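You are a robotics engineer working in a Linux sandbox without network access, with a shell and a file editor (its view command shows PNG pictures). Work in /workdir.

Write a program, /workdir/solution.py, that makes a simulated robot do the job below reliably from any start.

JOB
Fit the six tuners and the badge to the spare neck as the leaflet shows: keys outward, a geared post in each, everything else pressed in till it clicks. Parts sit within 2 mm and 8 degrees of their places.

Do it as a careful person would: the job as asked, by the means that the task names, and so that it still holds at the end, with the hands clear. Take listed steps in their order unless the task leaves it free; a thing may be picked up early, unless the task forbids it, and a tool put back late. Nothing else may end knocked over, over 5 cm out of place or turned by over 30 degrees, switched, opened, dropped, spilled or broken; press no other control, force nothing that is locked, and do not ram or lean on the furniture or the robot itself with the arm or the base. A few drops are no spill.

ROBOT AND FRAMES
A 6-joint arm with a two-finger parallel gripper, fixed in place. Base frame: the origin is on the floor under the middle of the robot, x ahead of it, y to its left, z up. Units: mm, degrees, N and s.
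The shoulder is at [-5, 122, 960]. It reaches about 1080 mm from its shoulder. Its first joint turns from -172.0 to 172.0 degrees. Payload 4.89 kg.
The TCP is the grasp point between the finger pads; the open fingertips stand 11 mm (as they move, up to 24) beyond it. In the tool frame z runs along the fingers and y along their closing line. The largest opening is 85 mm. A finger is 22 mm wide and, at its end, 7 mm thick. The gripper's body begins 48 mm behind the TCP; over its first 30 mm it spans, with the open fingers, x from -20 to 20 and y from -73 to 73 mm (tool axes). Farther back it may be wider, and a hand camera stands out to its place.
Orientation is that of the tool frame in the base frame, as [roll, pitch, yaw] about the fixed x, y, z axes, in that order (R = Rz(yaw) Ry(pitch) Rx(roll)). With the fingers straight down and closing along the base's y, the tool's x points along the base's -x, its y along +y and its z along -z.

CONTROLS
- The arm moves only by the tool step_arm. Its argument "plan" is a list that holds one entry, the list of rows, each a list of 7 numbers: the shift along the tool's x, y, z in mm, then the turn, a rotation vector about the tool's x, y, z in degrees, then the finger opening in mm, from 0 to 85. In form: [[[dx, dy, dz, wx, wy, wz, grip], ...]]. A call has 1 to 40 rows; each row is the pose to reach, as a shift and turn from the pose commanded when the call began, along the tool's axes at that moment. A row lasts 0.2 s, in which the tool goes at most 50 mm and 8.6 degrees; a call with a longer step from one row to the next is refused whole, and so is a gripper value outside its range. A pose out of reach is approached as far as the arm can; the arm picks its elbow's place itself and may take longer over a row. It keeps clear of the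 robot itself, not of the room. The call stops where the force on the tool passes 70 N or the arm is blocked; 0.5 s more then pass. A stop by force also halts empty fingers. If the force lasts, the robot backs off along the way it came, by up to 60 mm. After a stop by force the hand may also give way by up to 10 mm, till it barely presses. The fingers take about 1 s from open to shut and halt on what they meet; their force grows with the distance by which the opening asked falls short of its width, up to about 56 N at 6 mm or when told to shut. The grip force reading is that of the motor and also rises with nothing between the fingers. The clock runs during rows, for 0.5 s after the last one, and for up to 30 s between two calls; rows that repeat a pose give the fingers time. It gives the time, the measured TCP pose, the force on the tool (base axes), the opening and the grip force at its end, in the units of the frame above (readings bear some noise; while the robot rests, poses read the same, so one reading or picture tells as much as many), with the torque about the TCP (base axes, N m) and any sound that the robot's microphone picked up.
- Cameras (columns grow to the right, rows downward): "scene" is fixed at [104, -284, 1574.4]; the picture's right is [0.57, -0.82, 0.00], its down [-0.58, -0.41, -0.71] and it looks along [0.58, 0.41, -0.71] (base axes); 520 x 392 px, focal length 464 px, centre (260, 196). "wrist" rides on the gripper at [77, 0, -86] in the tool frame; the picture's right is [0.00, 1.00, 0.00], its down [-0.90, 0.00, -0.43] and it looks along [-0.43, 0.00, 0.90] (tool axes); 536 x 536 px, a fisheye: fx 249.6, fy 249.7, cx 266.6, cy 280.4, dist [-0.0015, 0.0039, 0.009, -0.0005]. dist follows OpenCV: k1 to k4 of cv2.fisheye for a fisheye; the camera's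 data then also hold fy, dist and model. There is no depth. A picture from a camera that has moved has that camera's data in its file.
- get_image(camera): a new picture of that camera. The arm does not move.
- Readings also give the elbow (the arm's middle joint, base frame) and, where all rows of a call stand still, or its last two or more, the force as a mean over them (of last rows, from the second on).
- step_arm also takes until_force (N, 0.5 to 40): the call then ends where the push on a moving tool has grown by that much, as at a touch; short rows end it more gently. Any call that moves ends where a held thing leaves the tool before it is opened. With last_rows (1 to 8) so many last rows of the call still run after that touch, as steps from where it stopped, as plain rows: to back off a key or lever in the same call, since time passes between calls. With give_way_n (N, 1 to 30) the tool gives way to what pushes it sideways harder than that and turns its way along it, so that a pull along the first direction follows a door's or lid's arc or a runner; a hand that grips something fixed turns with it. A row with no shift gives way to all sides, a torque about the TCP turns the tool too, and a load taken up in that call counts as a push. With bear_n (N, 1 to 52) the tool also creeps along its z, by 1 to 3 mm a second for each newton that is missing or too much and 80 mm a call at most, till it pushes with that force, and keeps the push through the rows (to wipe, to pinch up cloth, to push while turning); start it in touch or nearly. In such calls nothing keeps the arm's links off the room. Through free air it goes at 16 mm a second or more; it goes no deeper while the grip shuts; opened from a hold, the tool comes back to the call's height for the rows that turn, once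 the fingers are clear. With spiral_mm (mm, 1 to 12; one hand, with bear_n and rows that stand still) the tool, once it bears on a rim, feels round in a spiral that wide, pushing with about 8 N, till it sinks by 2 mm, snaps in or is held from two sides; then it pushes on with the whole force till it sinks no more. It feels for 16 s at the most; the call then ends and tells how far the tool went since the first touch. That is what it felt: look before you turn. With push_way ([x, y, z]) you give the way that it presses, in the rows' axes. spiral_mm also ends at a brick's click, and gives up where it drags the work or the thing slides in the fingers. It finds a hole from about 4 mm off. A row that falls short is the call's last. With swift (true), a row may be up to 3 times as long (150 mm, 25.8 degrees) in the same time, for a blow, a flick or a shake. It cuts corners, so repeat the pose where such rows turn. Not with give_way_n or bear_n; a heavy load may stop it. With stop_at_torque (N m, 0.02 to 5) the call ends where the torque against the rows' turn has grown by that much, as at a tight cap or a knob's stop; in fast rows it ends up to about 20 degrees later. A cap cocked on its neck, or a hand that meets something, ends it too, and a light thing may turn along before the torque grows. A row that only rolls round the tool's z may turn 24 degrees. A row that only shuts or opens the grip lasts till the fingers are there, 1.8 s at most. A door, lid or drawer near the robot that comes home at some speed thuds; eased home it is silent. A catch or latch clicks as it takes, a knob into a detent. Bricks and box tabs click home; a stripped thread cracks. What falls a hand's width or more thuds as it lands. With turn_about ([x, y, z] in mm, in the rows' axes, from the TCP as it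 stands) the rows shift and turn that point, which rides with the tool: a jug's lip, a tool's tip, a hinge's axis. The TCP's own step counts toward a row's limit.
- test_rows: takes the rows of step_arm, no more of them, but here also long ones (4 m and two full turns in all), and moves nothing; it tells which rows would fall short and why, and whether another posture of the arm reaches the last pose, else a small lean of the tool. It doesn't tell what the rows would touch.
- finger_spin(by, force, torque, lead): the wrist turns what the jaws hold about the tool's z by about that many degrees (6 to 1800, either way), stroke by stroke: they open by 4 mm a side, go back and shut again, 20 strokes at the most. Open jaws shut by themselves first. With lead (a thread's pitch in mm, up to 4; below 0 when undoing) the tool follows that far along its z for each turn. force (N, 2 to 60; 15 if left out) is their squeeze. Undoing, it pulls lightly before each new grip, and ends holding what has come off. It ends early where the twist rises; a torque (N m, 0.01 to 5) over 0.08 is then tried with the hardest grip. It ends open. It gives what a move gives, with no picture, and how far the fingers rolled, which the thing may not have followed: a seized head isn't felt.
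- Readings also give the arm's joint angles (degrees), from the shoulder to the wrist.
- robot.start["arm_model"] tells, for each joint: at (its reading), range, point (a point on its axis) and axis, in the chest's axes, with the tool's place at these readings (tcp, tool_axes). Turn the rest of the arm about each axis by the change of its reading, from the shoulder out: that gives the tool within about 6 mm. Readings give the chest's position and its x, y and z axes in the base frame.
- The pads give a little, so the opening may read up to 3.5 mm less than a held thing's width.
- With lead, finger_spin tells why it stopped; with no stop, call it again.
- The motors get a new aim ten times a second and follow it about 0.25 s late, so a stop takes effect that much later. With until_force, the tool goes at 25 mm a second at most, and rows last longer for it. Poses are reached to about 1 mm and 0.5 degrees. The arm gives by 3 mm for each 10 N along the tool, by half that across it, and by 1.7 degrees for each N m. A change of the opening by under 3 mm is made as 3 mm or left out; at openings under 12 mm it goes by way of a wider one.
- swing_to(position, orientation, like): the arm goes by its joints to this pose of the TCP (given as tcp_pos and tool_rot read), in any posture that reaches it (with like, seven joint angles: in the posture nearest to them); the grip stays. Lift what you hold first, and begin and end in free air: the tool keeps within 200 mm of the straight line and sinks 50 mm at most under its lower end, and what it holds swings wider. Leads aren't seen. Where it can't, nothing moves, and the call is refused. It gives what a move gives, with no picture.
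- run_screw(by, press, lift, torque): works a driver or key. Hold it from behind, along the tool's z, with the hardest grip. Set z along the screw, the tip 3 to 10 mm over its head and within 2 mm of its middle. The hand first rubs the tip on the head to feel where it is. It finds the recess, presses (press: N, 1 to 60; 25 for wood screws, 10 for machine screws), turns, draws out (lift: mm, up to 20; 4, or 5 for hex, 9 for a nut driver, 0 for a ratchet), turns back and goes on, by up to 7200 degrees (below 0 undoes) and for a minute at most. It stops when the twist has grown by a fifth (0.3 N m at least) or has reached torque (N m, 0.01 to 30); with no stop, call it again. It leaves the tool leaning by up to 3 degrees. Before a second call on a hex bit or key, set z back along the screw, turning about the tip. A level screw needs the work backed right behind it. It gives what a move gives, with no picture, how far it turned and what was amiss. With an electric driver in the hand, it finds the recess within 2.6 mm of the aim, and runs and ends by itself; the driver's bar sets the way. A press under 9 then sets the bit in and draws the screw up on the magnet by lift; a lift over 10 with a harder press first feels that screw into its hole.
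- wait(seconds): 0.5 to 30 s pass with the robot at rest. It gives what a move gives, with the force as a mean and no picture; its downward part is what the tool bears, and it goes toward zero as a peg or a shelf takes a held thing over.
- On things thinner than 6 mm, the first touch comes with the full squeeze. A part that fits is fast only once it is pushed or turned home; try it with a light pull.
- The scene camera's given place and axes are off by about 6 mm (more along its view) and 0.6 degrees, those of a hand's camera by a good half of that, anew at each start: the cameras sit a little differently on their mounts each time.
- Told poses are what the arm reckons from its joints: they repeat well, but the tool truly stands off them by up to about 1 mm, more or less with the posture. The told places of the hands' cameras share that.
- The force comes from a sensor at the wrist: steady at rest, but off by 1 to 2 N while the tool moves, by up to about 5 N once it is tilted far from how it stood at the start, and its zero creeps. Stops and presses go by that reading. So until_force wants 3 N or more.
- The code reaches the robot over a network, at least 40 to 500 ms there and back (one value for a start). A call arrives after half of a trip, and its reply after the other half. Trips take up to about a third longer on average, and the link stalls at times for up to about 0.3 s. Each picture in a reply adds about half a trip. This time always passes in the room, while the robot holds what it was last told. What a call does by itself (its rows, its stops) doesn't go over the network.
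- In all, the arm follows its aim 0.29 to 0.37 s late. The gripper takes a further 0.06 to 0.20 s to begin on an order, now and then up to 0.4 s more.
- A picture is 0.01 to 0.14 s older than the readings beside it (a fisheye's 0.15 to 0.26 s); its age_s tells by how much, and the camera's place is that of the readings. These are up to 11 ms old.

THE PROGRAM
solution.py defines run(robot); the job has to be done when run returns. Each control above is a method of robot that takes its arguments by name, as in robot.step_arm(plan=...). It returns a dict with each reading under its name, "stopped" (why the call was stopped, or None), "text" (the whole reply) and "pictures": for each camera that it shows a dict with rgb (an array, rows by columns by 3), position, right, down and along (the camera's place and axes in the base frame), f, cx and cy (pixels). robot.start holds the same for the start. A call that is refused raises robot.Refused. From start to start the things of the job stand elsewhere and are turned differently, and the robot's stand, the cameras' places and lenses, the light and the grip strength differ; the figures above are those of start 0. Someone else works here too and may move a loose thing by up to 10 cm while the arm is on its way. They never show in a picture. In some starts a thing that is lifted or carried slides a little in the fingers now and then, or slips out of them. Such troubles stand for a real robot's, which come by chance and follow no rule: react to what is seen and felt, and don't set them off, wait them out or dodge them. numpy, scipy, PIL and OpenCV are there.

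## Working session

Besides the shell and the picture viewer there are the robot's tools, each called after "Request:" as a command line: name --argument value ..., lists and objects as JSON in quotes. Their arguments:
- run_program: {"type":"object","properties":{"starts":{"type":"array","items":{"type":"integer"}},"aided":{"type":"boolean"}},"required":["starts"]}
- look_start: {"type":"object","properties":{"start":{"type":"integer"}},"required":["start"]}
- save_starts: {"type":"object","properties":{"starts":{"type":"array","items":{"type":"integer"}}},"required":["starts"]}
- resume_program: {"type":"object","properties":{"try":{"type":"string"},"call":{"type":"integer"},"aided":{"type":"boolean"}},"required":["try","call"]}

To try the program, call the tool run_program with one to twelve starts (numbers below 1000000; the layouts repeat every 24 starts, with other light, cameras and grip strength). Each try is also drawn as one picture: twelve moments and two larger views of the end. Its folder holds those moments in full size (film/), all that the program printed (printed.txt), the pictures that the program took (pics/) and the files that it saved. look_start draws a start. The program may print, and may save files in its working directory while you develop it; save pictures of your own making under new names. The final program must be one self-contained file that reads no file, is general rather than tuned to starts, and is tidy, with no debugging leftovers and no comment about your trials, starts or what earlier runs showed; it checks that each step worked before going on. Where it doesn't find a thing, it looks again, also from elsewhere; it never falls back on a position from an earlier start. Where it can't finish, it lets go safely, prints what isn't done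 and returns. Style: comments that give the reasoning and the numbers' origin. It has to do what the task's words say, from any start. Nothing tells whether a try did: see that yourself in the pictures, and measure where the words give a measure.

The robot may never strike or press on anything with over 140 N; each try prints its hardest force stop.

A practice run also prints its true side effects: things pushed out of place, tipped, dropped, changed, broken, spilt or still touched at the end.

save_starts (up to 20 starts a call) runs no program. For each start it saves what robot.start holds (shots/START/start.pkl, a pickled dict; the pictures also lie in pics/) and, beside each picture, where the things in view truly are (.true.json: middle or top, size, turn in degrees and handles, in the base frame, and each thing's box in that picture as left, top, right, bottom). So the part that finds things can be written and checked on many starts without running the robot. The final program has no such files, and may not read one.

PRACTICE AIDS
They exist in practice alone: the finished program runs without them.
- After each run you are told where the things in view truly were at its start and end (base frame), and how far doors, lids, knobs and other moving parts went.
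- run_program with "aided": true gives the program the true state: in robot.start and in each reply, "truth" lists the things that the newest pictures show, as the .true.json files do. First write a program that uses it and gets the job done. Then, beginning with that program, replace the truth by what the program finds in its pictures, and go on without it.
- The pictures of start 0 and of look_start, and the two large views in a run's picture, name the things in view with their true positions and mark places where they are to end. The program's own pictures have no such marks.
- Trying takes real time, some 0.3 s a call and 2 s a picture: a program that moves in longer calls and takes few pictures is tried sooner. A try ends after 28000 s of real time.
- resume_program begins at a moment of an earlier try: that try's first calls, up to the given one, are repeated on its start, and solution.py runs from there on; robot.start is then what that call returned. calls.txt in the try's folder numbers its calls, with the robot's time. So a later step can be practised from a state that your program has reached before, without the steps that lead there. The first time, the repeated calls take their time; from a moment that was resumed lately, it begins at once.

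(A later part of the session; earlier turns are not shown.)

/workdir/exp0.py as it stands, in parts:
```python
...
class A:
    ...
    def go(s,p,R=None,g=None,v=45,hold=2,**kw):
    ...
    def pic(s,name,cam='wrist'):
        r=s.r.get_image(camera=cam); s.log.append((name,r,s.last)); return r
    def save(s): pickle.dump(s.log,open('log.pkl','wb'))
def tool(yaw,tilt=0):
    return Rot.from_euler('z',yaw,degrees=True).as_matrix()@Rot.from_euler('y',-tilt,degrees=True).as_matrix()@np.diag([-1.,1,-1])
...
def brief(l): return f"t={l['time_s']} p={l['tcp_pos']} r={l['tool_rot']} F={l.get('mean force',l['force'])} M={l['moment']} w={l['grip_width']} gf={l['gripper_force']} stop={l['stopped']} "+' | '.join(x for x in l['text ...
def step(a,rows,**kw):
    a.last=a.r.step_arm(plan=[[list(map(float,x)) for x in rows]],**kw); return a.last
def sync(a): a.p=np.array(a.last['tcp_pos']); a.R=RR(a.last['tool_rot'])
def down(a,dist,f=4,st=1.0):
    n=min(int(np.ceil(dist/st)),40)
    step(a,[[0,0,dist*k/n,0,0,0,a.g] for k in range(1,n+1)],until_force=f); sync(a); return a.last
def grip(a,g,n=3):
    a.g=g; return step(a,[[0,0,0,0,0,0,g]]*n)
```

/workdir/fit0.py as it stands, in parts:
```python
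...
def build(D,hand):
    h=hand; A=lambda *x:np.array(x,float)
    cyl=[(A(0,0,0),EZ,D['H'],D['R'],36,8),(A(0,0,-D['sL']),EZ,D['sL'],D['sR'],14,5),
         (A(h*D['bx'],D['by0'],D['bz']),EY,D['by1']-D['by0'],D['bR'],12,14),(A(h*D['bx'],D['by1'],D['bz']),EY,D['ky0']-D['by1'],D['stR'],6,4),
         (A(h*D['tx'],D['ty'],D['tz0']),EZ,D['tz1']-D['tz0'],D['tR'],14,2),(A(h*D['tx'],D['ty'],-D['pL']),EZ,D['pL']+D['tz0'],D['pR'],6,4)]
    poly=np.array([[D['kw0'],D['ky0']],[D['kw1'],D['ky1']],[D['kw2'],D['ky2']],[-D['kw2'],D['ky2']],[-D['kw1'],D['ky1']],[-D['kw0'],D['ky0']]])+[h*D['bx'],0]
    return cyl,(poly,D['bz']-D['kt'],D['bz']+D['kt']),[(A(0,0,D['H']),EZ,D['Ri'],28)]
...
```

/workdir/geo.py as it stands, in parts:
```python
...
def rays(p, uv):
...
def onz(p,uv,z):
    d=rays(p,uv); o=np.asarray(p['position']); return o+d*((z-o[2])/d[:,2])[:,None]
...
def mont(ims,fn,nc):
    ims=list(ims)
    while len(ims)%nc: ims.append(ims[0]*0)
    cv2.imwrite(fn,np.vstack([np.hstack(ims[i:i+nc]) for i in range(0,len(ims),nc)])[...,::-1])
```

View /workdir/v/a.png

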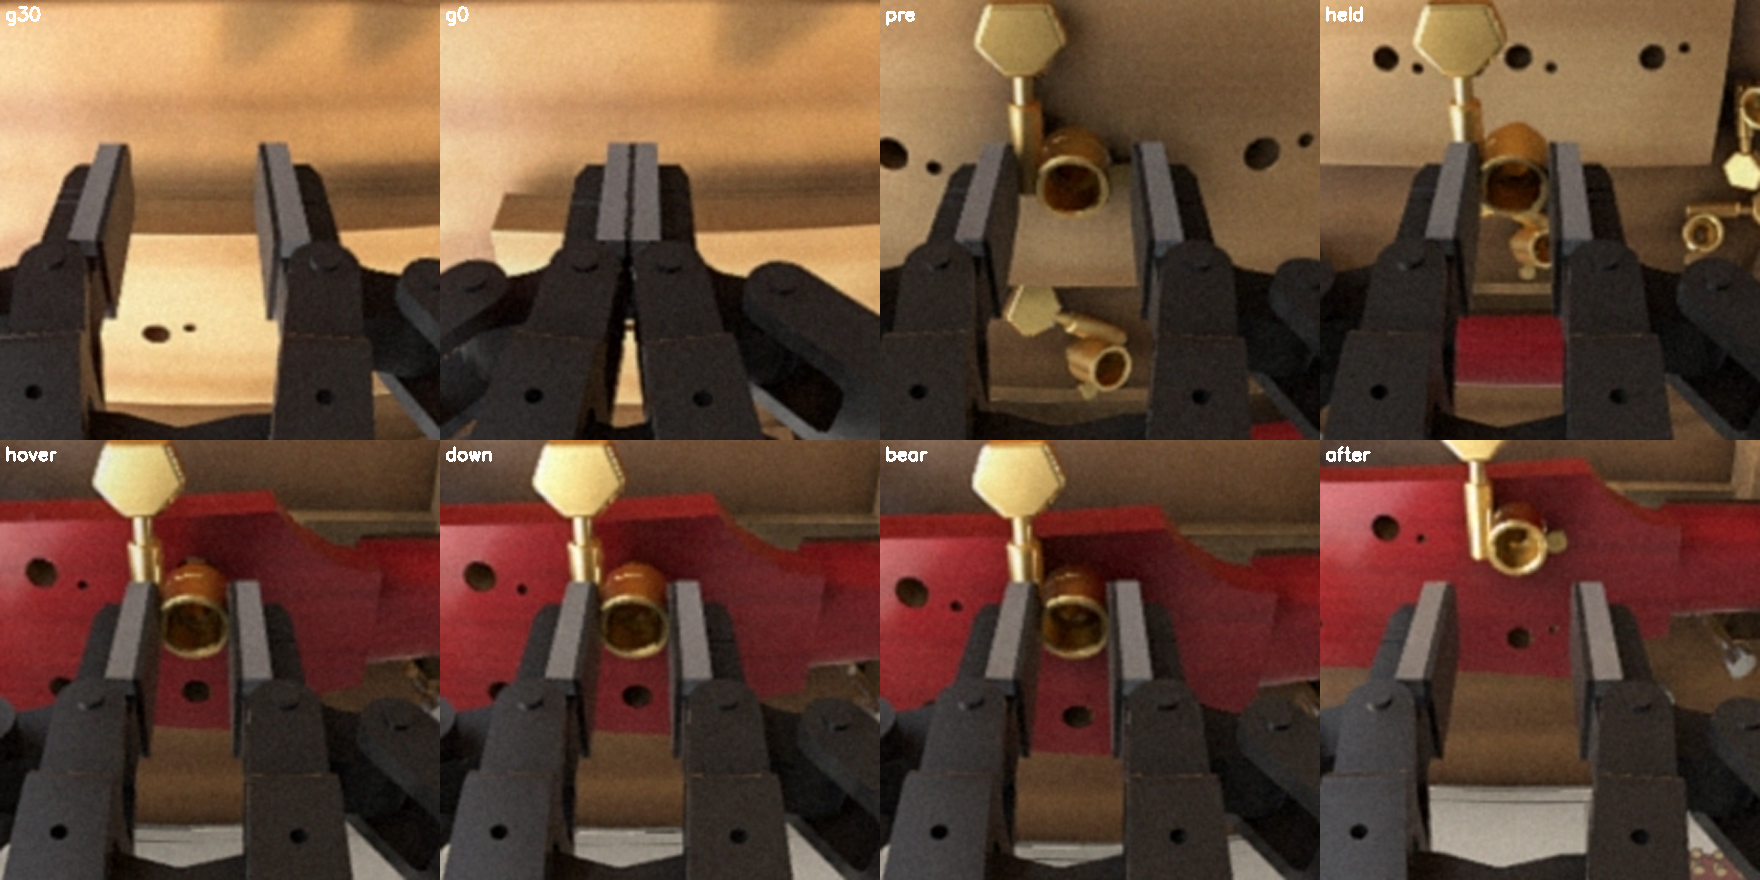

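```bash
cd /workdir; tail -3 runs/006_start0/calls.txt; cat > solution.py <<'E'
import sys; sys.path.insert(0,'/workdir')
from exp0 import *
def short(l): return brief(l)[:330]
def run(robot):
    a=A(robot); a.g=28
    def T(n): 
        r=a.pic(n); print('   truth',[(t['name'],t['centre'],t['tilt'],t['foot_top_z'],t['size']) for t in r['truth'] if np.hypot(t['centre'][0]-755,t['centre'][1]-90)<90 and t['centre'][2]>770])
    a.go([700,140,880],tool(0)); a.go([628,111,850],g=24); a.go([628,111,802],v=15); a.pic('ppre')
    print('grip',short(grip(a,0))); a.go([628,111,900],v=20); a.pic('pheld')
    a.go([743.15,143.75,900]); a.go([743.15,143.75,794+62+4],v=20); a.pic('phover'); print(short(a.last))
    print('down',short(down(a,30,5,1))); a.pic('pdown')
    if a.last['tcp_pos'][2]>845:
        print('bear',short(step(a,[[0,0,0,0,0,0,0]]*5,bear_n=8,spiral_mm=3))); a.pic('pbear'); sync(a)
    print('open',short(grip(a,24))); a.go(a.p+[0,0,30]); T('pafter')
    a.go([743,143,880]); a.go([603,-127,880],g=32); a.go([603,-127,810]); a.go([603,-127,784.6],v=10); a.pic('cpre')
    print('grip',short(grip(a,0))); a.go([603,-127,880],v=20); a.pic('cheld')
    a.go([743.15,143.75,880]); a.go([743.15,143.75,804+25.6+3],v=20); a.pic('chover'); print(short(a.last))
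    print('down',short(down(a,12,5,.5))); a.pic('cdown')
    print('bear',short(step(a,[[0,0,0,0,0,0,0]]*5,bear_n=30,spiral_mm=3))); a.pic('cbear'); sync(a)
    print('open',short(grip(a,32))); a.go(a.p+[0,0,30]); T('cafter')
    a.go([743,143,900]); a.go([857,207,900],g=32); a.go([857,207,810]); a.go([857,207,774],v=10); a.pic('bpre')
    print('grip',short(grip(a,0))); a.go([857,207,880],v=20); T('bheld'); print([t for t in a.log[-1][1]['truth'] if 'badge' in t['name']])
    a.go([765.1,16.5,880]); a.go([765.1,16.5,789+34+3],v=20); a.pic('bhover'); print(short(a.last))
    print('down',short(down(a,14,5,.5))); a.pic('bdown')
    print('bear',short(step(a,[[0,0,0,0,0,0,0]]*5,bear_n=30,spiral_mm=3))); a.pic('bbear'); sync(a)
    print('open',short(grip(a,32))); a.go(a.p+[0,0,30]); T('bafter')
    # repeatability of small corrections
    for k in range(4):
        tgt=np.array([700+20*k,100-15*k,880.]); a.go(tgt)
        for j in range(3):
            e=tgt-a.last['tcp_pos']; print(k,j,e.round(1),a.last['tool_rot']); a.go(a.p+e)
    a.save()
E
```

```text
58 111.0 s step_arm
59 112.6 s step_arm
60 112.8 s get_image
```

Request:
resume_program --try "runs/006_start0" --call 59 --aided true

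```text
start 0: the program ran to its end; ended at 219 s after 67 calls; force stops 0; side effects: none; picture: runs/007_start0/film.png
truly, at the start (base frame, mm): geared post middle [572.0, -16.0, 762.0], turned -177.0 degrees; geared post middle [776.0, -184.0, 762.0], turned -78.0 degrees; geared post middle [628.0, 111.0, 762.0], turned -118.0 degrees; geared post middle [806.0, 229.0, 762.0], turned -117.0 degrees; geared post middle [812.0, -224.0, 762.0], turned 165.0 degrees; geared post middle [850.0, -43.0, 762.0], turned 156.0 degrees; treble tuner middle [649.0, 482.0, 752.0], turned -72.0 degrees; treble tuner middle [695.0, 368.0, 752.0], turned 150.0 degrees; treble tuner middle [523.0, 82.0, 750.0], turned 44.0 degrees; bass tuner middle [593.0, 372.0, 762.0], turned -90.0 degrees; bass tuner middle [700.0, 478.0, 752.0], turned 176.0 degrees; bass tuner middle [526.0, 308.0, 750.0], turned -4.0 degrees; tuner cap middle [603.0, -127.0, 763.0], turned -90.0 degrees; tuner cap middle [646.0, -127.0, 763.0], turned -90.0 degrees; tuner cap middle [689.0, -127.0, 763.0], turned -90.0 degrees; tuner cap middle [732.0, -127.0, 763.0], turned -90.0 degrees
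truly, at the end (base frame, mm): geared post middle [572.0, -16.0, 762.0], turned -177.0 degrees; geared post middle [776.0, -184.0, 762.0], turned -78.0 degrees; geared post middle [806.0, 229.0, 762.0], turned -117.0 degrees; geared post middle [812.0, -224.0, 762.0], turned 165.0 degrees; geared post middle [850.0, -43.0, 762.0], turned 156.0 degrees; treble tuner middle [649.0, 482.0, 752.0], turned -72.0 degrees; treble tuner middle [695.0, 368.0, 752.0], turned 150.0 degrees; treble tuner middle [523.0, 82.0, 750.0], turned 44.0 degrees; bass tuner middle [726.0, 140.0, 792.0], turned -89.0 degrees; bass tuner middle [700.0, 478.0, 752.0], turned 176.0 degrees; bass tuner middle [526.0, 308.0, 750.0], turned -4.0 degrees; tuner cap middle [743.0, 144.0, 803.0], turned -90.0 degrees; tuner cap middle [645.0, -127.0, 763.0], turned -90.0 degrees; tuner cap middle [688.0, -127.0, 763.0], turned -90.0 degrees; tuner cap middle [731.0, -127.0, 763.0], turned -90.0 degrees; tuner cap middle [774.0, -127.0, 763.0], turned -90.0 degrees
he tool went since the first touch: [1.9, -0.2, -5.0] | heard: snap | stopped in row 5: it sank an
open t=163.8 p=[745.2, 143.4, 824.5] r=[179.7, -0.2, 179.9] F=[-0.28, -0.85, 0.65] M=[0.12, -0.04, 0.01] w=31.9 gf=0.0 stop=None 
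   truth [('geared post', [743.0, 144.0, 781.0], 0, [759.0, 804.0], [13.0, 13.0, 45.0]), ('bass tuner', [726.0, 140.0, 792.0], 0, [779.0, 804.0], [38.0, 52.0, 25.0]), ('tuner cap', [743.0, 144.0, 803.0], 0, [799.0, 807.0], [22.0, 22.0, 8.0])]
grip t=175.2 p=[857.1, 207.1, 773.8] r=[179.7, -0.2, 179.9] F=[-0.9, 0.03, 0.13] M=[0.01, -0.13, 0.01] w=22.1 gf=55.6 stop=None 
   truth [('geared post', [743.0, 144.0, 781.0], 0, [759.0, 804.0], [13.0, 13.0, 45.0]), ('bass tuner', [726.0, 140.0, 792.0], 0, [779.0, 804.0], [38.0, 52.0, 25.0]), ('tuner cap', [743.0, 144.0, 803.0], 0, [799.0, 807.0], [22.0, 22.0, 8.0])]
[]
t=181.9 p=[765.4, 16.4, 825.1] r=[179.7, -0.2, 179.9] F=[-0.05, -0.79, -0.67] M=[0.14, -0.03, 0.01] w=22.1 gf=55.3 stop=None 
down t=185.3 p=[765.4, 16.4, 821.8] r=[179.7, -0.2, 179.9] F=[0.3, -0.3, 0.2] M=[0.04, 0.05, 0.02] w=22.1 gf=55.2 stop=stopped in row 12: the force on the tool changed by as much as was asked; the commanded pose now lies on the row's line, as far along as the tool got stopped in row 12: the force on the tool changed by as much as was
bear t=189.8 p=[764.6, 16.1, 815.7] r=[179.6, -0.1, 179.9] F=[-2.04, -0.39, 8.71] M=[0.08, 0.03, 0.0] w=22.1 gf=55.6 stop=stopped in row 5: it sank and bears again, or is held from two sides; the commanded pose is now the measured one the tool went since the first touch: [-0.7, -0.1, -6.3] | heard: snap | stopped in row 5: it sank an
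open t=191.8 p=[764.6, 16.0, 815.7] r=[179.6, 0.0, 179.9] F=[0.48, -0.26, 0.43] M=[0.02, 0.07, 0.02] w=31.9 gf=0.0 stop=None 
   truth [('geared post', [743.0, 144.0, 781.0], 0, [759.0, 804.0], [13.0, 13.0, 45.0]), ('bass tuner', [726.0, 140.0, 792.0], 0, [779.0, 804.0], [38.0, 52.0, 25.0]), ('tuner cap', [743.0, 144.0, 803.0], 0, [799.0, 807.0], [22.0, 22.0, 8.0])]
0 0 [-0.1 -0.5  0.8] [179.6, 0.0, 179.9]
0 1 [ 0.  -0.3 -0.3] [179.6, 0.0, 179.9]
0 2 [-0.8  0.4 -0.3] [179.6, 0.0, 179.9]
1 0 [ 0.  -0.1  0.8] [179.6, 0.0, 179.9]
1 1 [ 0.  -0.1 -0.6] [179.6, 0.0, 179.9]
1 2 [0.  0.  0.8] [179.6, 0.0, 179.9]
2 0 [0.1 0.1 0.6] [179.6, 0.0, 179.9]
2 1 [ 0.1  0.2 -0.7] [179.6, 0.0, 179.9]
2 2 [-0.6 -0.6  0.7] [179.6, 0.0, 179.9]
3 0 [ 0.3 -0.7  0.9] [179.6, 0.0, 179.9]
3 1 [-0.3  0.3 -0.1] [179.6, 0.0, 179.9]
3 2 [-0.3  0.3 -0.1] [179.6, 0.0, 179.9]
```

```bash
cd /workdir; head -11 runs/007_start0/printed.txt | sed 's/stopped in row [0-9]*: the force on the tool changed.*/TOUCH/' | cut -c1-290; python3 - <<'E'
from geo import *
L=pickle.load(open('runs/007_start0/log.pkl','rb'))
D={n:r['pictures']['wrist']['rgb'] for n,r,_ in L if 'wrist' in r['pictures']}
ims=[]
for n in ('ppre','pheld','phover','pdown','pafter','cpre','cheld','chover','cbear','cafter','bpre','bheld','bhover','bbear','bafter'):
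    im=cv2.resize(D[n][230:380,190:340],(350,350),interpolation=cv2.INTER_CUBIC); cv2.putText(im,n,(5,20),0,.6,(255,255,255),2); ims.append(im)
mont(ims,'v/a.png',5)
E
```

```text
grip t=120.2 p=[628.3, 110.6, 801.7] r=[180.0, 0.0, 179.9] F=[0.76, -0.96, 0.25] M=[0.11, 0.12, 0.01] w=12.3 gf=55.5 stop=None 
t=126.2 p=[743.1, 143.8, 859.9] r=[180.0, 0.0, 179.9] F=[-0.18, -0.34, -0.12] M=[0.08, -0.05, 0.02] w=12.3 gf=55.8 stop=None 
down t=133.4 p=[743.3, 144.0, 830.3] r=[180.0, 0.0, 179.9] F=[-0.7, -0.3, -0.2] M=[0.04, -0.09, 0.0] w=12.3 gf=56.1 stop=None 
open t=135.4 p=[743.5, 143.9, 829.3] r=[180.0, 0.0, 179.9] F=[-0.76, -0.29, -0.25] M=[0.01, -0.12, 0.01] w=24.1 gf=0.1 stop=None 
   truth [('geared post', [743.0, 144.0, 781.0], 0, [759.0, 804.0], [13.0, 13.0, 45.0]), ('bass tuner', [726.0, 140.0, 792.0], 0, [779.0, 804.0], [38.0, 52.0, 25.0])]
grip t=147.2 p=[604.2, -127.9, 784.4] r=[179.9, 0.0, 179.9] F=[0.03, 0.29, 0.2] M=[-0.05, 0.01, 0.01] w=22.4 gf=56.2 stop=None 
t=154.1 p=[743.1, 143.4, 832.0] r=[179.9, 0.0, 179.9] F=[-0.07, -1.21, 0.21] M=[0.13, -0.06, -0.01] w=22.4 gf=55.9 stop=None 
down t=157.5 p=[743.1, 143.4, 829.8] r=[180.0, 0.0, 179.9] F=[0.7, -1.1, 0.4] M=[0.14, 0.11, 0.01] w=22.4 gf=56.1 stop=TOUCH
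bear t=161.4 p=[745.3, 143.4, 824.4] r=[179.8, -0.3, 179.9] F=[-1.24, -0.73, 9.84] M=[0.09, 0.01, 0.0] w=22.4 gf=56.0 stop=stopped in row 5: it sank and bears again, or is held from two sides; the commanded pose is now the measured one the tool went since the first touch: [1.9, -0.2, -5.0]
open t=163.8 p=[745.2, 143.4, 824.5] r=[179.7, -0.2, 179.9] F=[-0.28, -0.85, 0.65] M=[0.12, -0.04, 0.01] w=31.9 gf=0.0 stop=None 
   truth [('geared post', [743.0, 144.0, 781.0], 0, [759.0, 804.0], [13.0, 13.0, 45.0]), ('bass tuner', [726.0, 140.0, 792.0], 0, [779.0, 804.0], [38.0, 52.0, 25.0]), ('tuner cap', [743.0, 144.0, 803.0], 0, [799.0, 807.0], [22.0, 22.0, 8.0])]
```

View /workdir/v/a.png

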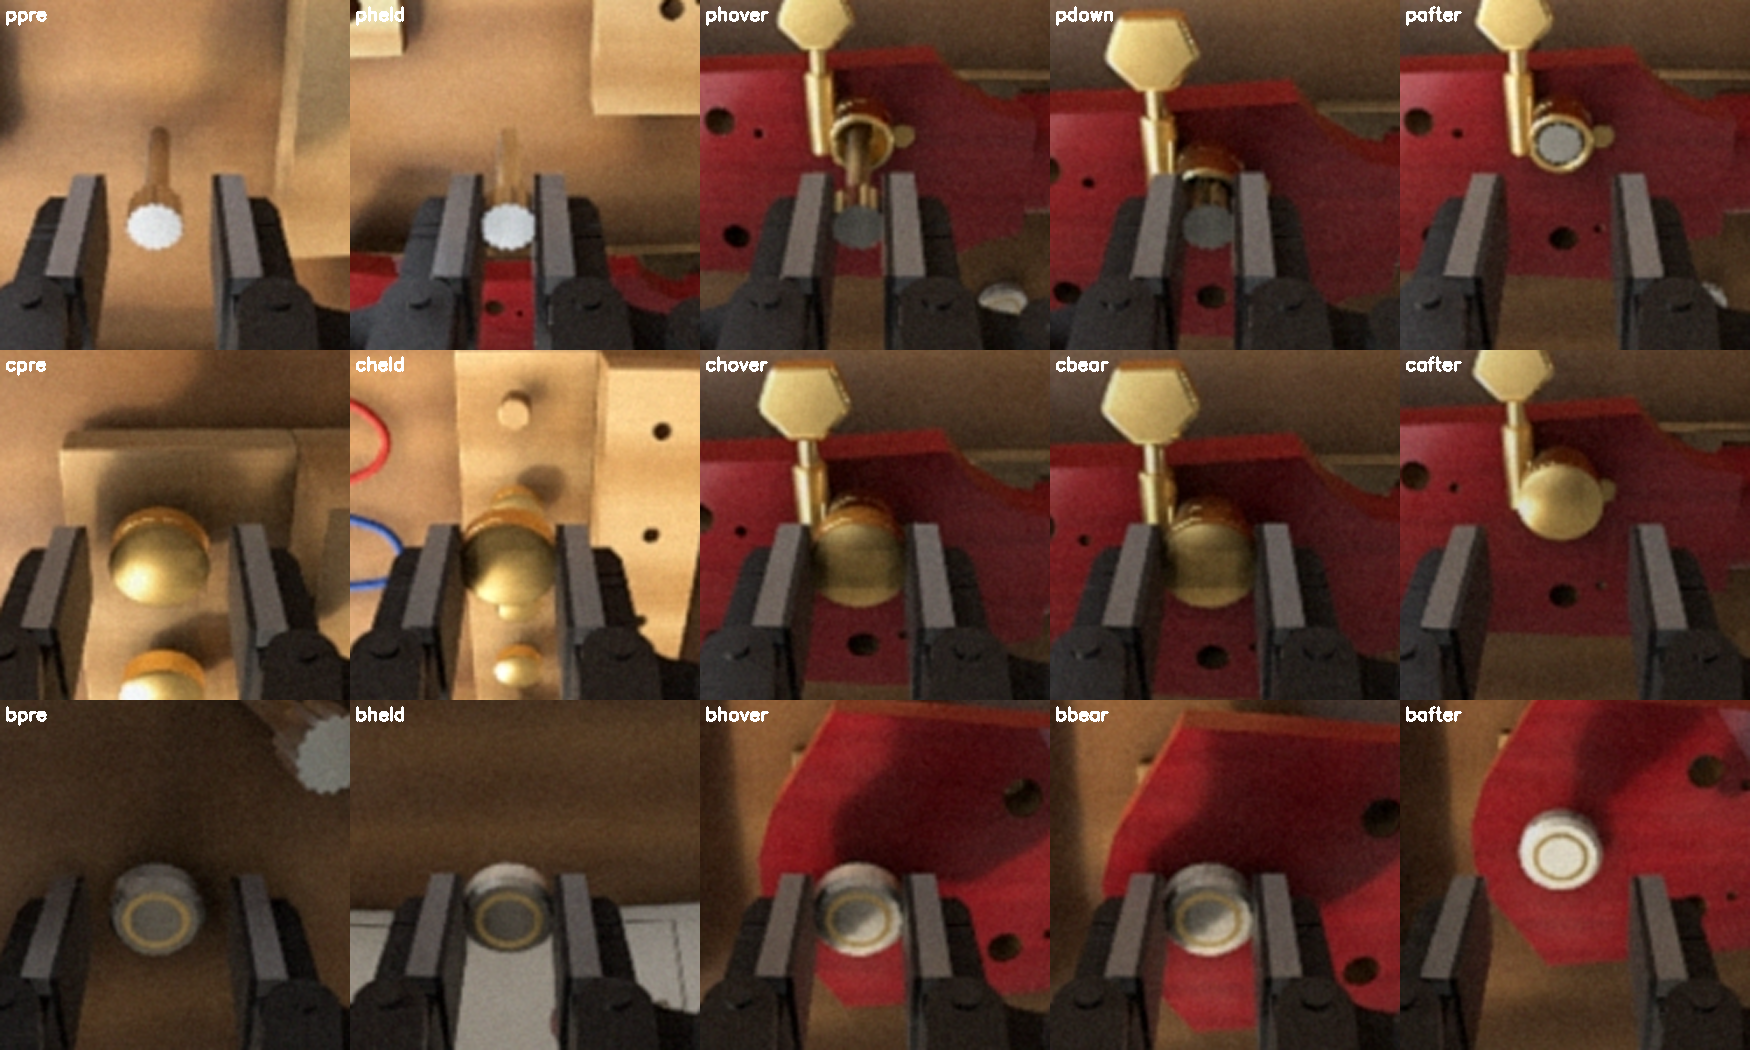

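```bash
mkdir -p /workdir/src; cd /workdir
cat > src/10_base.py <<'E'
import itertools

import cv2
import numpy as np
from scipy import ndimage, sparse
from scipy.spatial import ConvexHull
from scipy.spatial.transform import Rotation

EX, EY, EZ = np.eye(3)


# ---------------------------------------------------------------- geometry
# Poses are 4 x 4 matrices; most helpers also take stacks of them.

def unit(v):
    v = np.asarray(v, float)
    return v / np.maximum(np.linalg.norm(v, axis=-1, keepdims=True), 1e-12)


def turn(vector):
    """Rotation matrix of a rotation vector in degrees."""
    return Rotation.from_rotvec(vector, degrees=True).as_matrix()


def turn_of(matrix):
    return Rotation.from_matrix(matrix).as_rotvec(degrees=True)


def angle(a, b):
    return np.degrees(np.arccos(np.clip((unit(a) * unit(b)).sum(-1), -1, 1)))


def swing(a, b):
    """The least rotation that takes direction a to direction b."""
    axis = np.cross(a, b)
    if np.linalg.norm(axis) < 1e-9:
        axis = np.cross(a, EX if abs(a[0]) < 0.5 else EY)
    return turn(unit(axis) * angle(a, b))


def pose(place=(0, 0, 0), axes=np.eye(3)):
    place, axes = np.asarray(place, float), np.asarray(axes, float)
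    out = np.zeros(np.broadcast_shapes(place.shape[:-1], axes.shape[:-2]) + (4, 4))
    out[..., :3, :3], out[..., :3, 3], out[..., 3, 3] = axes, place, 1
    return out


def flat_pose(x, y, z, yaw=0.0):
    return pose((x, y, z), turn(EZ * yaw))


def yaw_of(frame):
    return np.degrees(np.arctan2(frame[1, 0], frame[0, 0]))


def inverse(frame):
    axes = np.swapaxes(frame[..., :3, :3], -1, -2)
    return pose(-(axes @ frame[..., :3, 3:])[..., 0], axes)


def carry(frame, points):
    """Points given in a frame (or in each of a stack of frames), as seen from outside."""
    points = np.asarray(points, float)
    if frame.ndim == 2:
        return points @ frame[:3, :3].T + frame[:3, 3]
    return points @ np.swapaxes(frame[..., :3, :3], -1, -2) + frame[..., None, :3, 3]


def shifted(frame, by):
    out = frame.copy()
    out[..., :3, 3] += by
    return out


def nudged(frame, step):
    """The frame shifted by step[:3] (mm) and turned about its origin by step[3:] (degrees)."""
    return pose(frame[:3, 3] + step[:3], turn(step[3:]) @ frame[:3, :3])


def tool_pose(place, yaw=0.0, tilt=0.0):
    """Fingers down, the camera behind them as seen along yaw, the tips swung ahead by tilt."""
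    return pose(place, turn(EZ * yaw) @ turn(-EY * tilt) @ np.diag([-1.0, 1.0, -1.0]))


def lattice(*axes):
    return np.stack(np.meshgrid(*axes, indexing="ij"), -1).reshape(-1, len(axes)).astype(float)
E
cat > src/30_view.py <<'E'


# ---------------------------------------------------------------- pictures

def sample(image, pixels):
    """Bilinear values of an image at an array of (column, row) places; 0 outside."""
    flat = np.asarray(pixels, np.float32).reshape(-1, 2)
    count = len(flat)
    # cv2.remap wants a map of under 32767 on each side.
    width = 4096 if count > 4096 else max(count, 1)
    grid = np.zeros((max(-(-count // width), 1) * width, 2), np.float32)
    grid[:count] = flat
    values = cv2.remap(image, grid.reshape(-1, width, 2), None, cv2.INTER_LINEAR)
    return values.reshape((-1,) + image.shape[2:])[:count].reshape(np.shape(pixels)[:-1] + image.shape[2:])


class View:
    """One picture, with its camera's pose (x right, y down, z along the view)."""

    def __init__(self, picture, camera=None, tool=None, opening=85.0):
        self.rgb = np.asarray(picture["rgb"])[..., :3]
        self.focal = np.array([picture["f"], picture.get("fy", picture["f"])], float)
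        self.centre = np.array([picture["cx"], picture["cy"]], float)
        self.dist = np.array(picture["dist"]) if picture.get("model") == "fisheye" else None
        self.camera = told_camera(picture) if camera is None else camera
        self.tool, self.opening = tool, opening
        # Logarithms make contrasts the same in sun and in shade; the offset
        # keeps the grain of dark pixels from looking like edges.
        self.log = cv2.GaussianBlur(np.log(self.rgb.astype(np.float32) + 20), (0, 0), 0.7)

    @property
    def eye(self):
        return self.camera[:3, 3]

    def project(self, points, camera=None):
        camera = self.camera if camera is None else camera
        local = (np.asarray(points, float) - camera[:3, 3]) @ camera[:3, :3]
        if self.dist is None:
            scale = 1 / np.maximum(local[..., 2], 1e-3)
        else:
            radius = np.maximum(np.hypot(local[..., 0], local[..., 1]), 1e-9)
            theta = np.minimum(np.arctan2(radius, local[..., 2]), 1.8)
            scale = theta * np.polyval([*self.dist[::-1], 1], theta ** 2) / radius
        return self.centre + self.focal * local[..., :2] * scale[..., None]

    def redness(self):
        """Crimson is well over 0, gold under 0, wood and grey near 0, in warm or cold light."""
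        return self.log[..., 0] - 2 * self.log[..., 1] + self.log[..., 2]


def told_camera(picture):
    axes = np.array([picture["right"], picture["down"], picture["along"]], float).T
    return pose(picture["position"], Rotation.from_matrix(axes).as_matrix())
E
cat > src/50_arm.py <<'E'


# ---------------------------------------------------------------- the arm

class Linkage:
    """Closed-form inverse kinematics, with the lengths read from the robot's own model."""

    def __init__(self, start):
        model = start["arm_model"]
        chest = pose(start["chest position"], np.array(start["chest axes"], float).T)
        turning = [i for i, axis in enumerate(model["axis"]) if np.any(axis)]
        base, shoulder, elbow, wrist1, wrist2, _ = carry(chest, np.array(model["point"])[turning])
        across = chest[:3, :3] @ model["axis"][turning[1]]
        tcp = carry(chest, model["tcp"])
        along = chest[:3, :3] @ model["tool_axes"][2]
        self.base = np.array([base[0], base[1], shoulder[2]])
        self.upper = np.linalg.norm(np.cross(elbow - shoulder, across))
        self.fore = np.linalg.norm(np.cross(wrist1 - elbow, across))
        self.side = (wrist2 - base) @ across
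        self.hand = (tcp - wrist2) @ along
        self.link = np.linalg.norm(tcp - self.hand * along - wrist2)
        self.limits = np.array(model["range"], float)[turning]

    def wrist(self, place, along):
        """The wrist's centre, the first joint's angle, and the shoulder's and fifth joint's axes."""
        centre = place - self.hand * along
        offset = centre - self.base
        first = np.arctan2(offset[..., 1], offset[..., 0]) - np.arcsin(
            np.clip(self.side / np.hypot(offset[..., 0], offset[..., 1]), -1, 1))
        across = np.stack([-np.sin(first), np.cos(first), 0 * first], -1)
        return centre, first, across, unit(np.cross(along, across))

    def solve(self, tools):
        """Joint angles (elbow up), whether they are in range, and points along the links."""
        x, along = tools[..., :3, 0], tools[..., :3, 2]
        centre, first, across, fifth = self.wrist(tools[..., :3, 3], along)
        out = np.cross(across, EZ)
        wrist2 = centre - self.link * fifth
        ahead, up = ((wrist2 - self.base) * out).sum(-1), wrist2[..., 2] - self.base[2]
        bend = np.arccos(np.clip((ahead ** 2 + up ** 2 - self.upper ** 2 - self.fore ** 2)
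                                 / (2 * self.upper * self.fore), -1, 1))
        lean = np.arctan2(ahead, up) - np.arctan2(self.fore * np.sin(bend),
                                                  self.upper + self.fore * np.cos(bend))
        fourth = lean + bend + np.arctan2(fifth[..., 2], (fifth * out).sum(-1))
        roll = np.arctan2((np.cross(x, fifth) * along).sum(-1), -(x * fifth).sum(-1))
        joints = np.degrees(np.stack(
            [first, lean, bend, fourth, np.radians(angle(along, across)), roll], -1))
        # Spare travel for corrections; a nearly straight elbow or wrist cannot follow them.
        fine = ((joints > self.limits[:, 0] + 6) & (joints < self.limits[:, 1] - 6)).all(-1)
        fine &= (joints[..., 2] > 16) & (abs(joints[..., 4] - 90) < 65)
        elbow = self.base + self.upper * (np.sin(lean)[..., None] * out + np.cos(lean)[..., None] * EZ)
        wrist1 = wrist2 - self.side * across
        links = np.stack([centre, centre - 35 * along, centre + 50 * along, wrist2, wrist2 - 35 * fifth,
                          wrist1, wrist1 - 25 * across]
                         + [wrist1 + (elbow - wrist1) * k for k in (0.2, 0.4, 0.6, 0.8, 1.0)], -2)
        return joints, fine, links

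    def path(self, start, goal, pace):
        """Poses along the straight line to goal, at most pace mm and 8 degrees apart.

        The last joint's angle is interpolated, so the hand never tries to turn through its stop.
        """
        rolls = [self.solve(tool)[0][5] for tool in (start, goal)]
        tilt = turn_of(swing(start[:3, 2], goal[:3, 2]))
        count = max(int(np.ceil(np.linalg.norm(goal[:3, 3] - start[:3, 3]) / pace)), 1)
        while True:
            share = np.arange(count + 1)[:, None] / count
            place = start[:3, 3] + share * (goal[:3, 3] - start[:3, 3])
            along = turn(share * tilt) @ start[:3, 2]
            fifth = self.wrist(place, along)[3]
            roll = np.radians(rolls[0] + share * (rolls[1] - rolls[0]))
            x = -fifth * np.cos(roll) - np.cross(along, fifth) * np.sin(roll)
            tools = pose(place, np.stack([x, np.cross(along, x), along], -1))
            steps = turn_of((inverse(tools[:-1]) @ tools[1:])[:, :3, :3])
            if np.linalg.norm(steps, axis=1).max() <= 8:
                return tools[1:]
            count += 1


class Arm:
    """The robot's controls in terms of base-frame poses."""

    def __init__(self, robot):
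        self.robot = robot
        self.linkage = Linkage(robot.start)
        self.reading = robot.start
        self.aim = self.tool
        self.opening = float(np.clip(self.width, 0, 85))
        self.mount = inverse(self.tool) @ told_camera(robot.start["pictures"]["wrist"])
        self.snaps = 0

    @property
    def tool(self):
        return pose(self.reading["tcp_pos"],
                    Rotation.from_euler("xyz", self.reading["tool_rot"], degrees=True).as_matrix())

    @property
    def width(self):
        return self.reading["grip_width"]

    def send(self, tools, **options):
        """One call through these poses. Returns why it stopped early, or None."""
        steps = inverse(self.aim) @ np.asarray(tools)
        rows = np.c_[steps[:, :3, 3], turn_of(steps[:, :3, :3]), np.full(len(steps), self.opening)]
        self.reading = self.robot.step_arm(plan=[rows.tolist()], **options)
        self.snaps += any(line.startswith("heard") and ("snap" in line or "click" in line)
                          for line in self.reading["text"].splitlines())
        stopped = self.reading["stopped"]
        # Rows count from the commanded pose, which is not told. After a stop it is near the
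        # measured one; else drawing it half way there averages out the 0.5 mm of scatter.
        place = self.tool[:3, 3]
        if not (stopped or options):
            place = (place + tools[-1][:3, 3]) / 2
        self.aim = pose(place, self.tool[:3, :3])
        return stopped

    def move(self, *goals, pace=40.0):
        """Go through the goals on straight lines. Returns why it stopped early, or None."""
        tools, start = [], self.aim
        for goal in goals:
            tools.extend(self.linkage.path(start, goal, pace))
            start = goal
        # The arm lags by up to 0.37 s; with the repeated row it is at rest for a picture.
        tools.append(tools[-1])
        while tools:
            # A rotation vector is only clear under half a turn.
            turns = np.linalg.norm(turn_of(self.aim[:3, :3].T @ np.array(tools)[:40, :3, :3]), axis=1)
            count = int(np.argmax(turns > 165)) or len(turns)
            stopped = self.send(tools[:count])
            if stopped:
                return stopped
            tools = tools[count:]
        return None

    def grip(self, opening):
        self.opening = float(opening)
        return self.send([self.aim] * 2)

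    def look(self):
        picture = self.robot.get_image(camera="wrist")["pictures"]["wrist"]
        return View(picture, self.tool @ self.mount, self.tool, self.width)
E
cat > t_neck.py <<'E'
import pickle,time
for f in ('10_base','30_view','50_arm'): exec(open(f'/workdir/src/{f}.py').read())
from geo import mont
np.set_printoptions(precision=1,suppress=True,linewidth=150)
HEAD=[(0,-103),(25,-98),(43,-80),(39,0),(41,62),(22,95),(28,565)]
def find(views):
    res=5.; xs=np.arange(100,1300,res); ys=np.arange(-900,1100,res)
    G=lattice(xs,ys,[785]).reshape(len(xs),len(ys),3)
    red=np.max([np.clip((sample(v.redness(),v.project(G))-.25)/.35,0,1) for v in views],0).astype(np.float32)
    red=np.mean([np.clip((sample(v.redness(),v.project(G))-.25)/.35,0,1) for v in views],0).astype(np.float32)
    out=np.array(HEAD+[(-x,y) for x,y in HEAD[::-1]],float); best=(-1,)
    for yaw in np.arange(-90,90.1,2):
        P=out@turn(EZ*yaw)[:2,:2].T/res; lo=np.floor(P.min(0))-7; sz=(np.ceil(P.max(0)-lo)+8).astype(int)
        m=np.zeros(sz,np.uint8); cv2.fillPoly(m,[np.round((P-lo)[:,::-1]*16).astype(np.int32)],1,shift=4)
        ring=cv2.dilate(m,np.ones((11,11),np.uint8))-m
        k=(m/m.sum()-ring/ring.sum()).astype(np.float32)
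        s=cv2.filter2D(red,-1,k,anchor=(int(-lo[1]),int(-lo[0])),borderType=cv2.BORDER_CONSTANT)
        i,j=np.unravel_index(s.argmax(),s.shape)
        if s[i,j]>best[0]: best=(float(s[i,j]),xs[i],ys[j],yaw)
    return best,red
ims=[]
for s in range(24):
    st=pickle.load(open(f'shots/{s}/start.pkl','rb'))
    vs=[View(p) for p in st['pictures'].values()]
    b,red=find(vs); b1,_=find(vs[:1]); b2,_=find(vs[1:])
    L=Linkage(st); T=pose(st['tcp_pos'],Rotation.from_euler('xyz',st['tool_rot'],degrees=True).as_matrix())
    print(s,*[f'{x[0]:.2f} {np.array(x[1:])}' for x in (b,b1,b2)],L.solve(T)[0]-np.delete(st['joint angles'],2) if s<3 else '',np.array([L.upper,L.fore,L.side,L.hand,L.link,*L.base]) if s<3 else '')
E
python3 t_neck.py
```

```text
0 0.62 [765. 100.   2.] 0.78 [770. 100.   2.] 0.56 [765. 125.   4.] [-0. -0.  0.  0.  0. -0.] [425.  391.9 134.  242.  100.   60.    0.1 959.9]
1 0.48 [690. 230.   0.] 0.73 [690. 230.   2.] 0.60 [715. 240.   2.] [-0.  -0.1  0.  -0.   0.  -0. ] [425.  392.  134.  242.  100.   60.    0.1 959.9]
2 0.63 [750. 145.   0.] 0.78 [750. 145.   0.] 0.56 [755. 165.   2.] [0.  0.  0.  0.1 0.  0. ] [425.  392.  134.  242.  100.   59.8   0.  960.1]
3 0.51 [820. 140.   0.] 0.73 [825. 145.   0.] 0.57 [810. 140.   4.]  
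4 0.44 [765. 205.   2.] 0.41 [775. 205.   0.] 0.59 [760. 235.   2.]  
5 0.71 [660. 185.   0.] 0.69 [660. 185.   0.] 0.75 [660. 200.   0.]  
6 0.62 [755. 245.   0.] 0.75 [765. 245.   2.] 0.61 [755. 235.   2.]  
7 0.72 [760. 240.   0.] 0.79 [765. 235.   0.] 0.71 [765. 240.   2.]  
8 0.64 [ 600. -330.  -44.] 0.60 [ 610. -325.  -44.] 0.71 [ 595. -330.  -44.]  
9 0.61 [805. 135.   0.] 0.77 [805. 140.   0.] 0.45 [805. 135.   0.]  
10 0.66 [820.  85.   2.] 0.75 [820.  85.   0.] 0.65 [815.  95.   2.]  
11 0.67 [660. 245.   0.] 0.79 [665. 255.   0.] 0.67 [655. 240.   0.]  
12 0.62 [ 705. -445.  -44.] 0.78 [ 710. -445.  -44.] 0.62 [ 675. -460.  -44.]  
13 0.57 [470. 605.  46.] 0.78 [470. 600.  46.] 0.39 [470. 610.  46.]  
14 0.57 [765.  85.   2.] 0.75 [765.  85.   0.] 0.49 [760. 200.   2.]  
15 0.79 [ 710. -295.  -44.] 0.81 [ 715. -290.  -44.] 0.80 [ 710. -300.  -44.]  
16 0.67 [855. 190.   2.] 0.75 [860. 195.   2.] 0.62 [850. 190.   2.]  
17 0.62 [765. 295.   2.] 0.77 [755. 295.   0.] 0.55 [775. 335.   4.]  
18 0.77 [ 665. -265.  -44.] 0.75 [ 665. -265.  -44.] 0.79 [ 665. -265.  -44.]  
19 0.58 [710. 180.   4.] 0.71 [705. 170.   4.] 0.59 [710. 190.   2.]  
20 0.59 [755. 195.   2.] 0.71 [755. 190.   2.] 0.49 [755. 215.   2.]  
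21 0.61 [715.  90.   2.] 0.77 [715.  90.   2.] 0.46 [720. 175.   4.]  
22 0.52 [810. 250.   2.] 0.77 [805. 250.   0.] 0.60 [790. 310.   2.]  
23 0.64 [705. 140.   0.] 0.77 [710. 135.   2.] 0.53 [705. 100.   0.]  
```

```bash
cd /workdir; python3 - <<'E'
from geo import *
np.set_printoptions(precision=0,suppress=True)
def tri(obs):
    A=np.zeros((3,3));b=np.zeros(3)
    for p,uv in obs:
        d=rays(p,uv)[0]; M=np.eye(3)-np.outer(d,d); A+=M; b+=M@p['position']
    return np.linalg.solve(A,b)
s=pickle.load(open('/workdir/shots/0/start.pkl','rb')); p=s['pictures']['scene']; w=s['pictures']['wrist']
print('cupboard foot',onz(p,np.array([[260,1115]])/3,0),onz(w,[[327,180],[328,60]],0))
print('wall foot',onz(p,np.array([[200,1040],[420,800]])/3,0))
# top corners of the leaflet: above its side edges
def vplane(p,uv,a,n):
    d=rays(p,uv)[0]; return p['position']+d*((np.array(a)-p['position'])@n)/(d@n)
print('leaflet top',vplane(p,np.array([783,88])/3,[942,402,740],[0.024,1,0]),vplane(p,np.array([1232,225])/3,[952,-22,740],[0.024,1,0]))
print('sign',onz(p,np.array([[1243,690],[1345,738]])/3,740))
H=[(765,100,0),(690,230,1),(750,145,0),(822,142,0),(765,205,1),(660,185,0),(760,245,1),(762,238,0),(605,-328,-44),(805,137,0),(820,85,1),(662,250,0),(707,-445,-44),(470,603,46),(765,85,1),(712,-293,-44),(857,192,2),(760,295,1),(665,-265,-44),(707,175,4),(755,192,2),(715,90,2),(807,250,1),(707,137,1)]
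pickle.dump(H,open('H.pkl','wb'))
from collections import defaultdict
U=defaultdict(list); ims=[]
for s,h in enumerate(H):
    R=Rot.from_euler('z',h[2],degrees=True).as_matrix()
    for c in ('scene','wrist'):
        for t in json.load(open(f'/workdir/shots/{s}/pics/000_{c}.true.json'))['things']:
            U[t['name']].append((np.array(t['centre'])-[h[0],h[1],0])@R)
for k,v in U.items(): print(k,np.min(v,0),np.max(v,0))
E
cat > dev_survey.py <<'E'

import pickle
def run(robot):
    arm=Arm(robot); log=[]
    s=min(range(24),key=lambda s:np.linalg.norm(np.array(pickle.load(open(f'/workdir/shots/{s}/start.pkl','rb'))['tcp_pos'])-robot.start['tcp_pos']))
    h=pickle.load(open('/workdir/H.pkl','rb'))[s]; F=flat_pose(h[0],h[1],0,h[2]); print('layout',s)
    def shot(name,cam,yaw,tilt):
        T=F@tool_pose((0,0,0),yaw,tilt); T[:3,3]=carry(F,cam)-T[:3,:3]@arm.mount[:3,3]
        if not arm.linkage.solve(T)[1]: print('unreachable',name,cam); return
        st=arm.move(T)
        if st: print(name,st)
        r=robot.get_image(camera='wrist'); log.append((name,r['pictures']['wrist'],arm.tool,arm.width,r.get('truth')))
    shot('high',(-120,60,1060),0,0)
    for yaw,tilt,z in ((0,0,950),(60,22,915),(75,0,935),(140,0,935),(0,-12,960),(-140,0,935),(-75,0,935),(-60,22,915),(0,25,905)):
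        b=45+tilt*1.5
        shot('cal',(-b*np.cos(np.radians(yaw)),-15-b*np.sin(np.radians(yaw)),z),yaw,tilt)
    vs=np.arange(-330,500,135)
    for u,tilt,order in ((-110,0,vs[::-1]),(-240,0,vs),(20,10,vs[::-1])):
        for v in order: shot('sur',(u,v,950),0,tilt)
    pickle.dump(log,open('log.pkl','wb'))
E
cat src/10_base.py src/30_view.py src/50_arm.py dev_survey.py > solution.py
```

```text
cupboard foot [[336. 616.   0.]] [[ 338.  599.    0.]
 [-261.  600.    0.]]
wall foot [[356. 749.   0.]
 [763. 789.   0.]]
leaflet top [1081.  399. 1011.] [1070.  -25. 1022.]
sign [[ 902. -170.  740.]
 [ 901. -253.  740.]]
geared post [-261. -337.  762.] [240. 208. 766.]
treble tuner [-254.  -95.  749.] [ 90. 495. 762.]
bass tuner [-244. -183.  748.] [ 79. 516. 762.]
tuner cap [-206. -245.  763.] [   8. -183.  763.]
```

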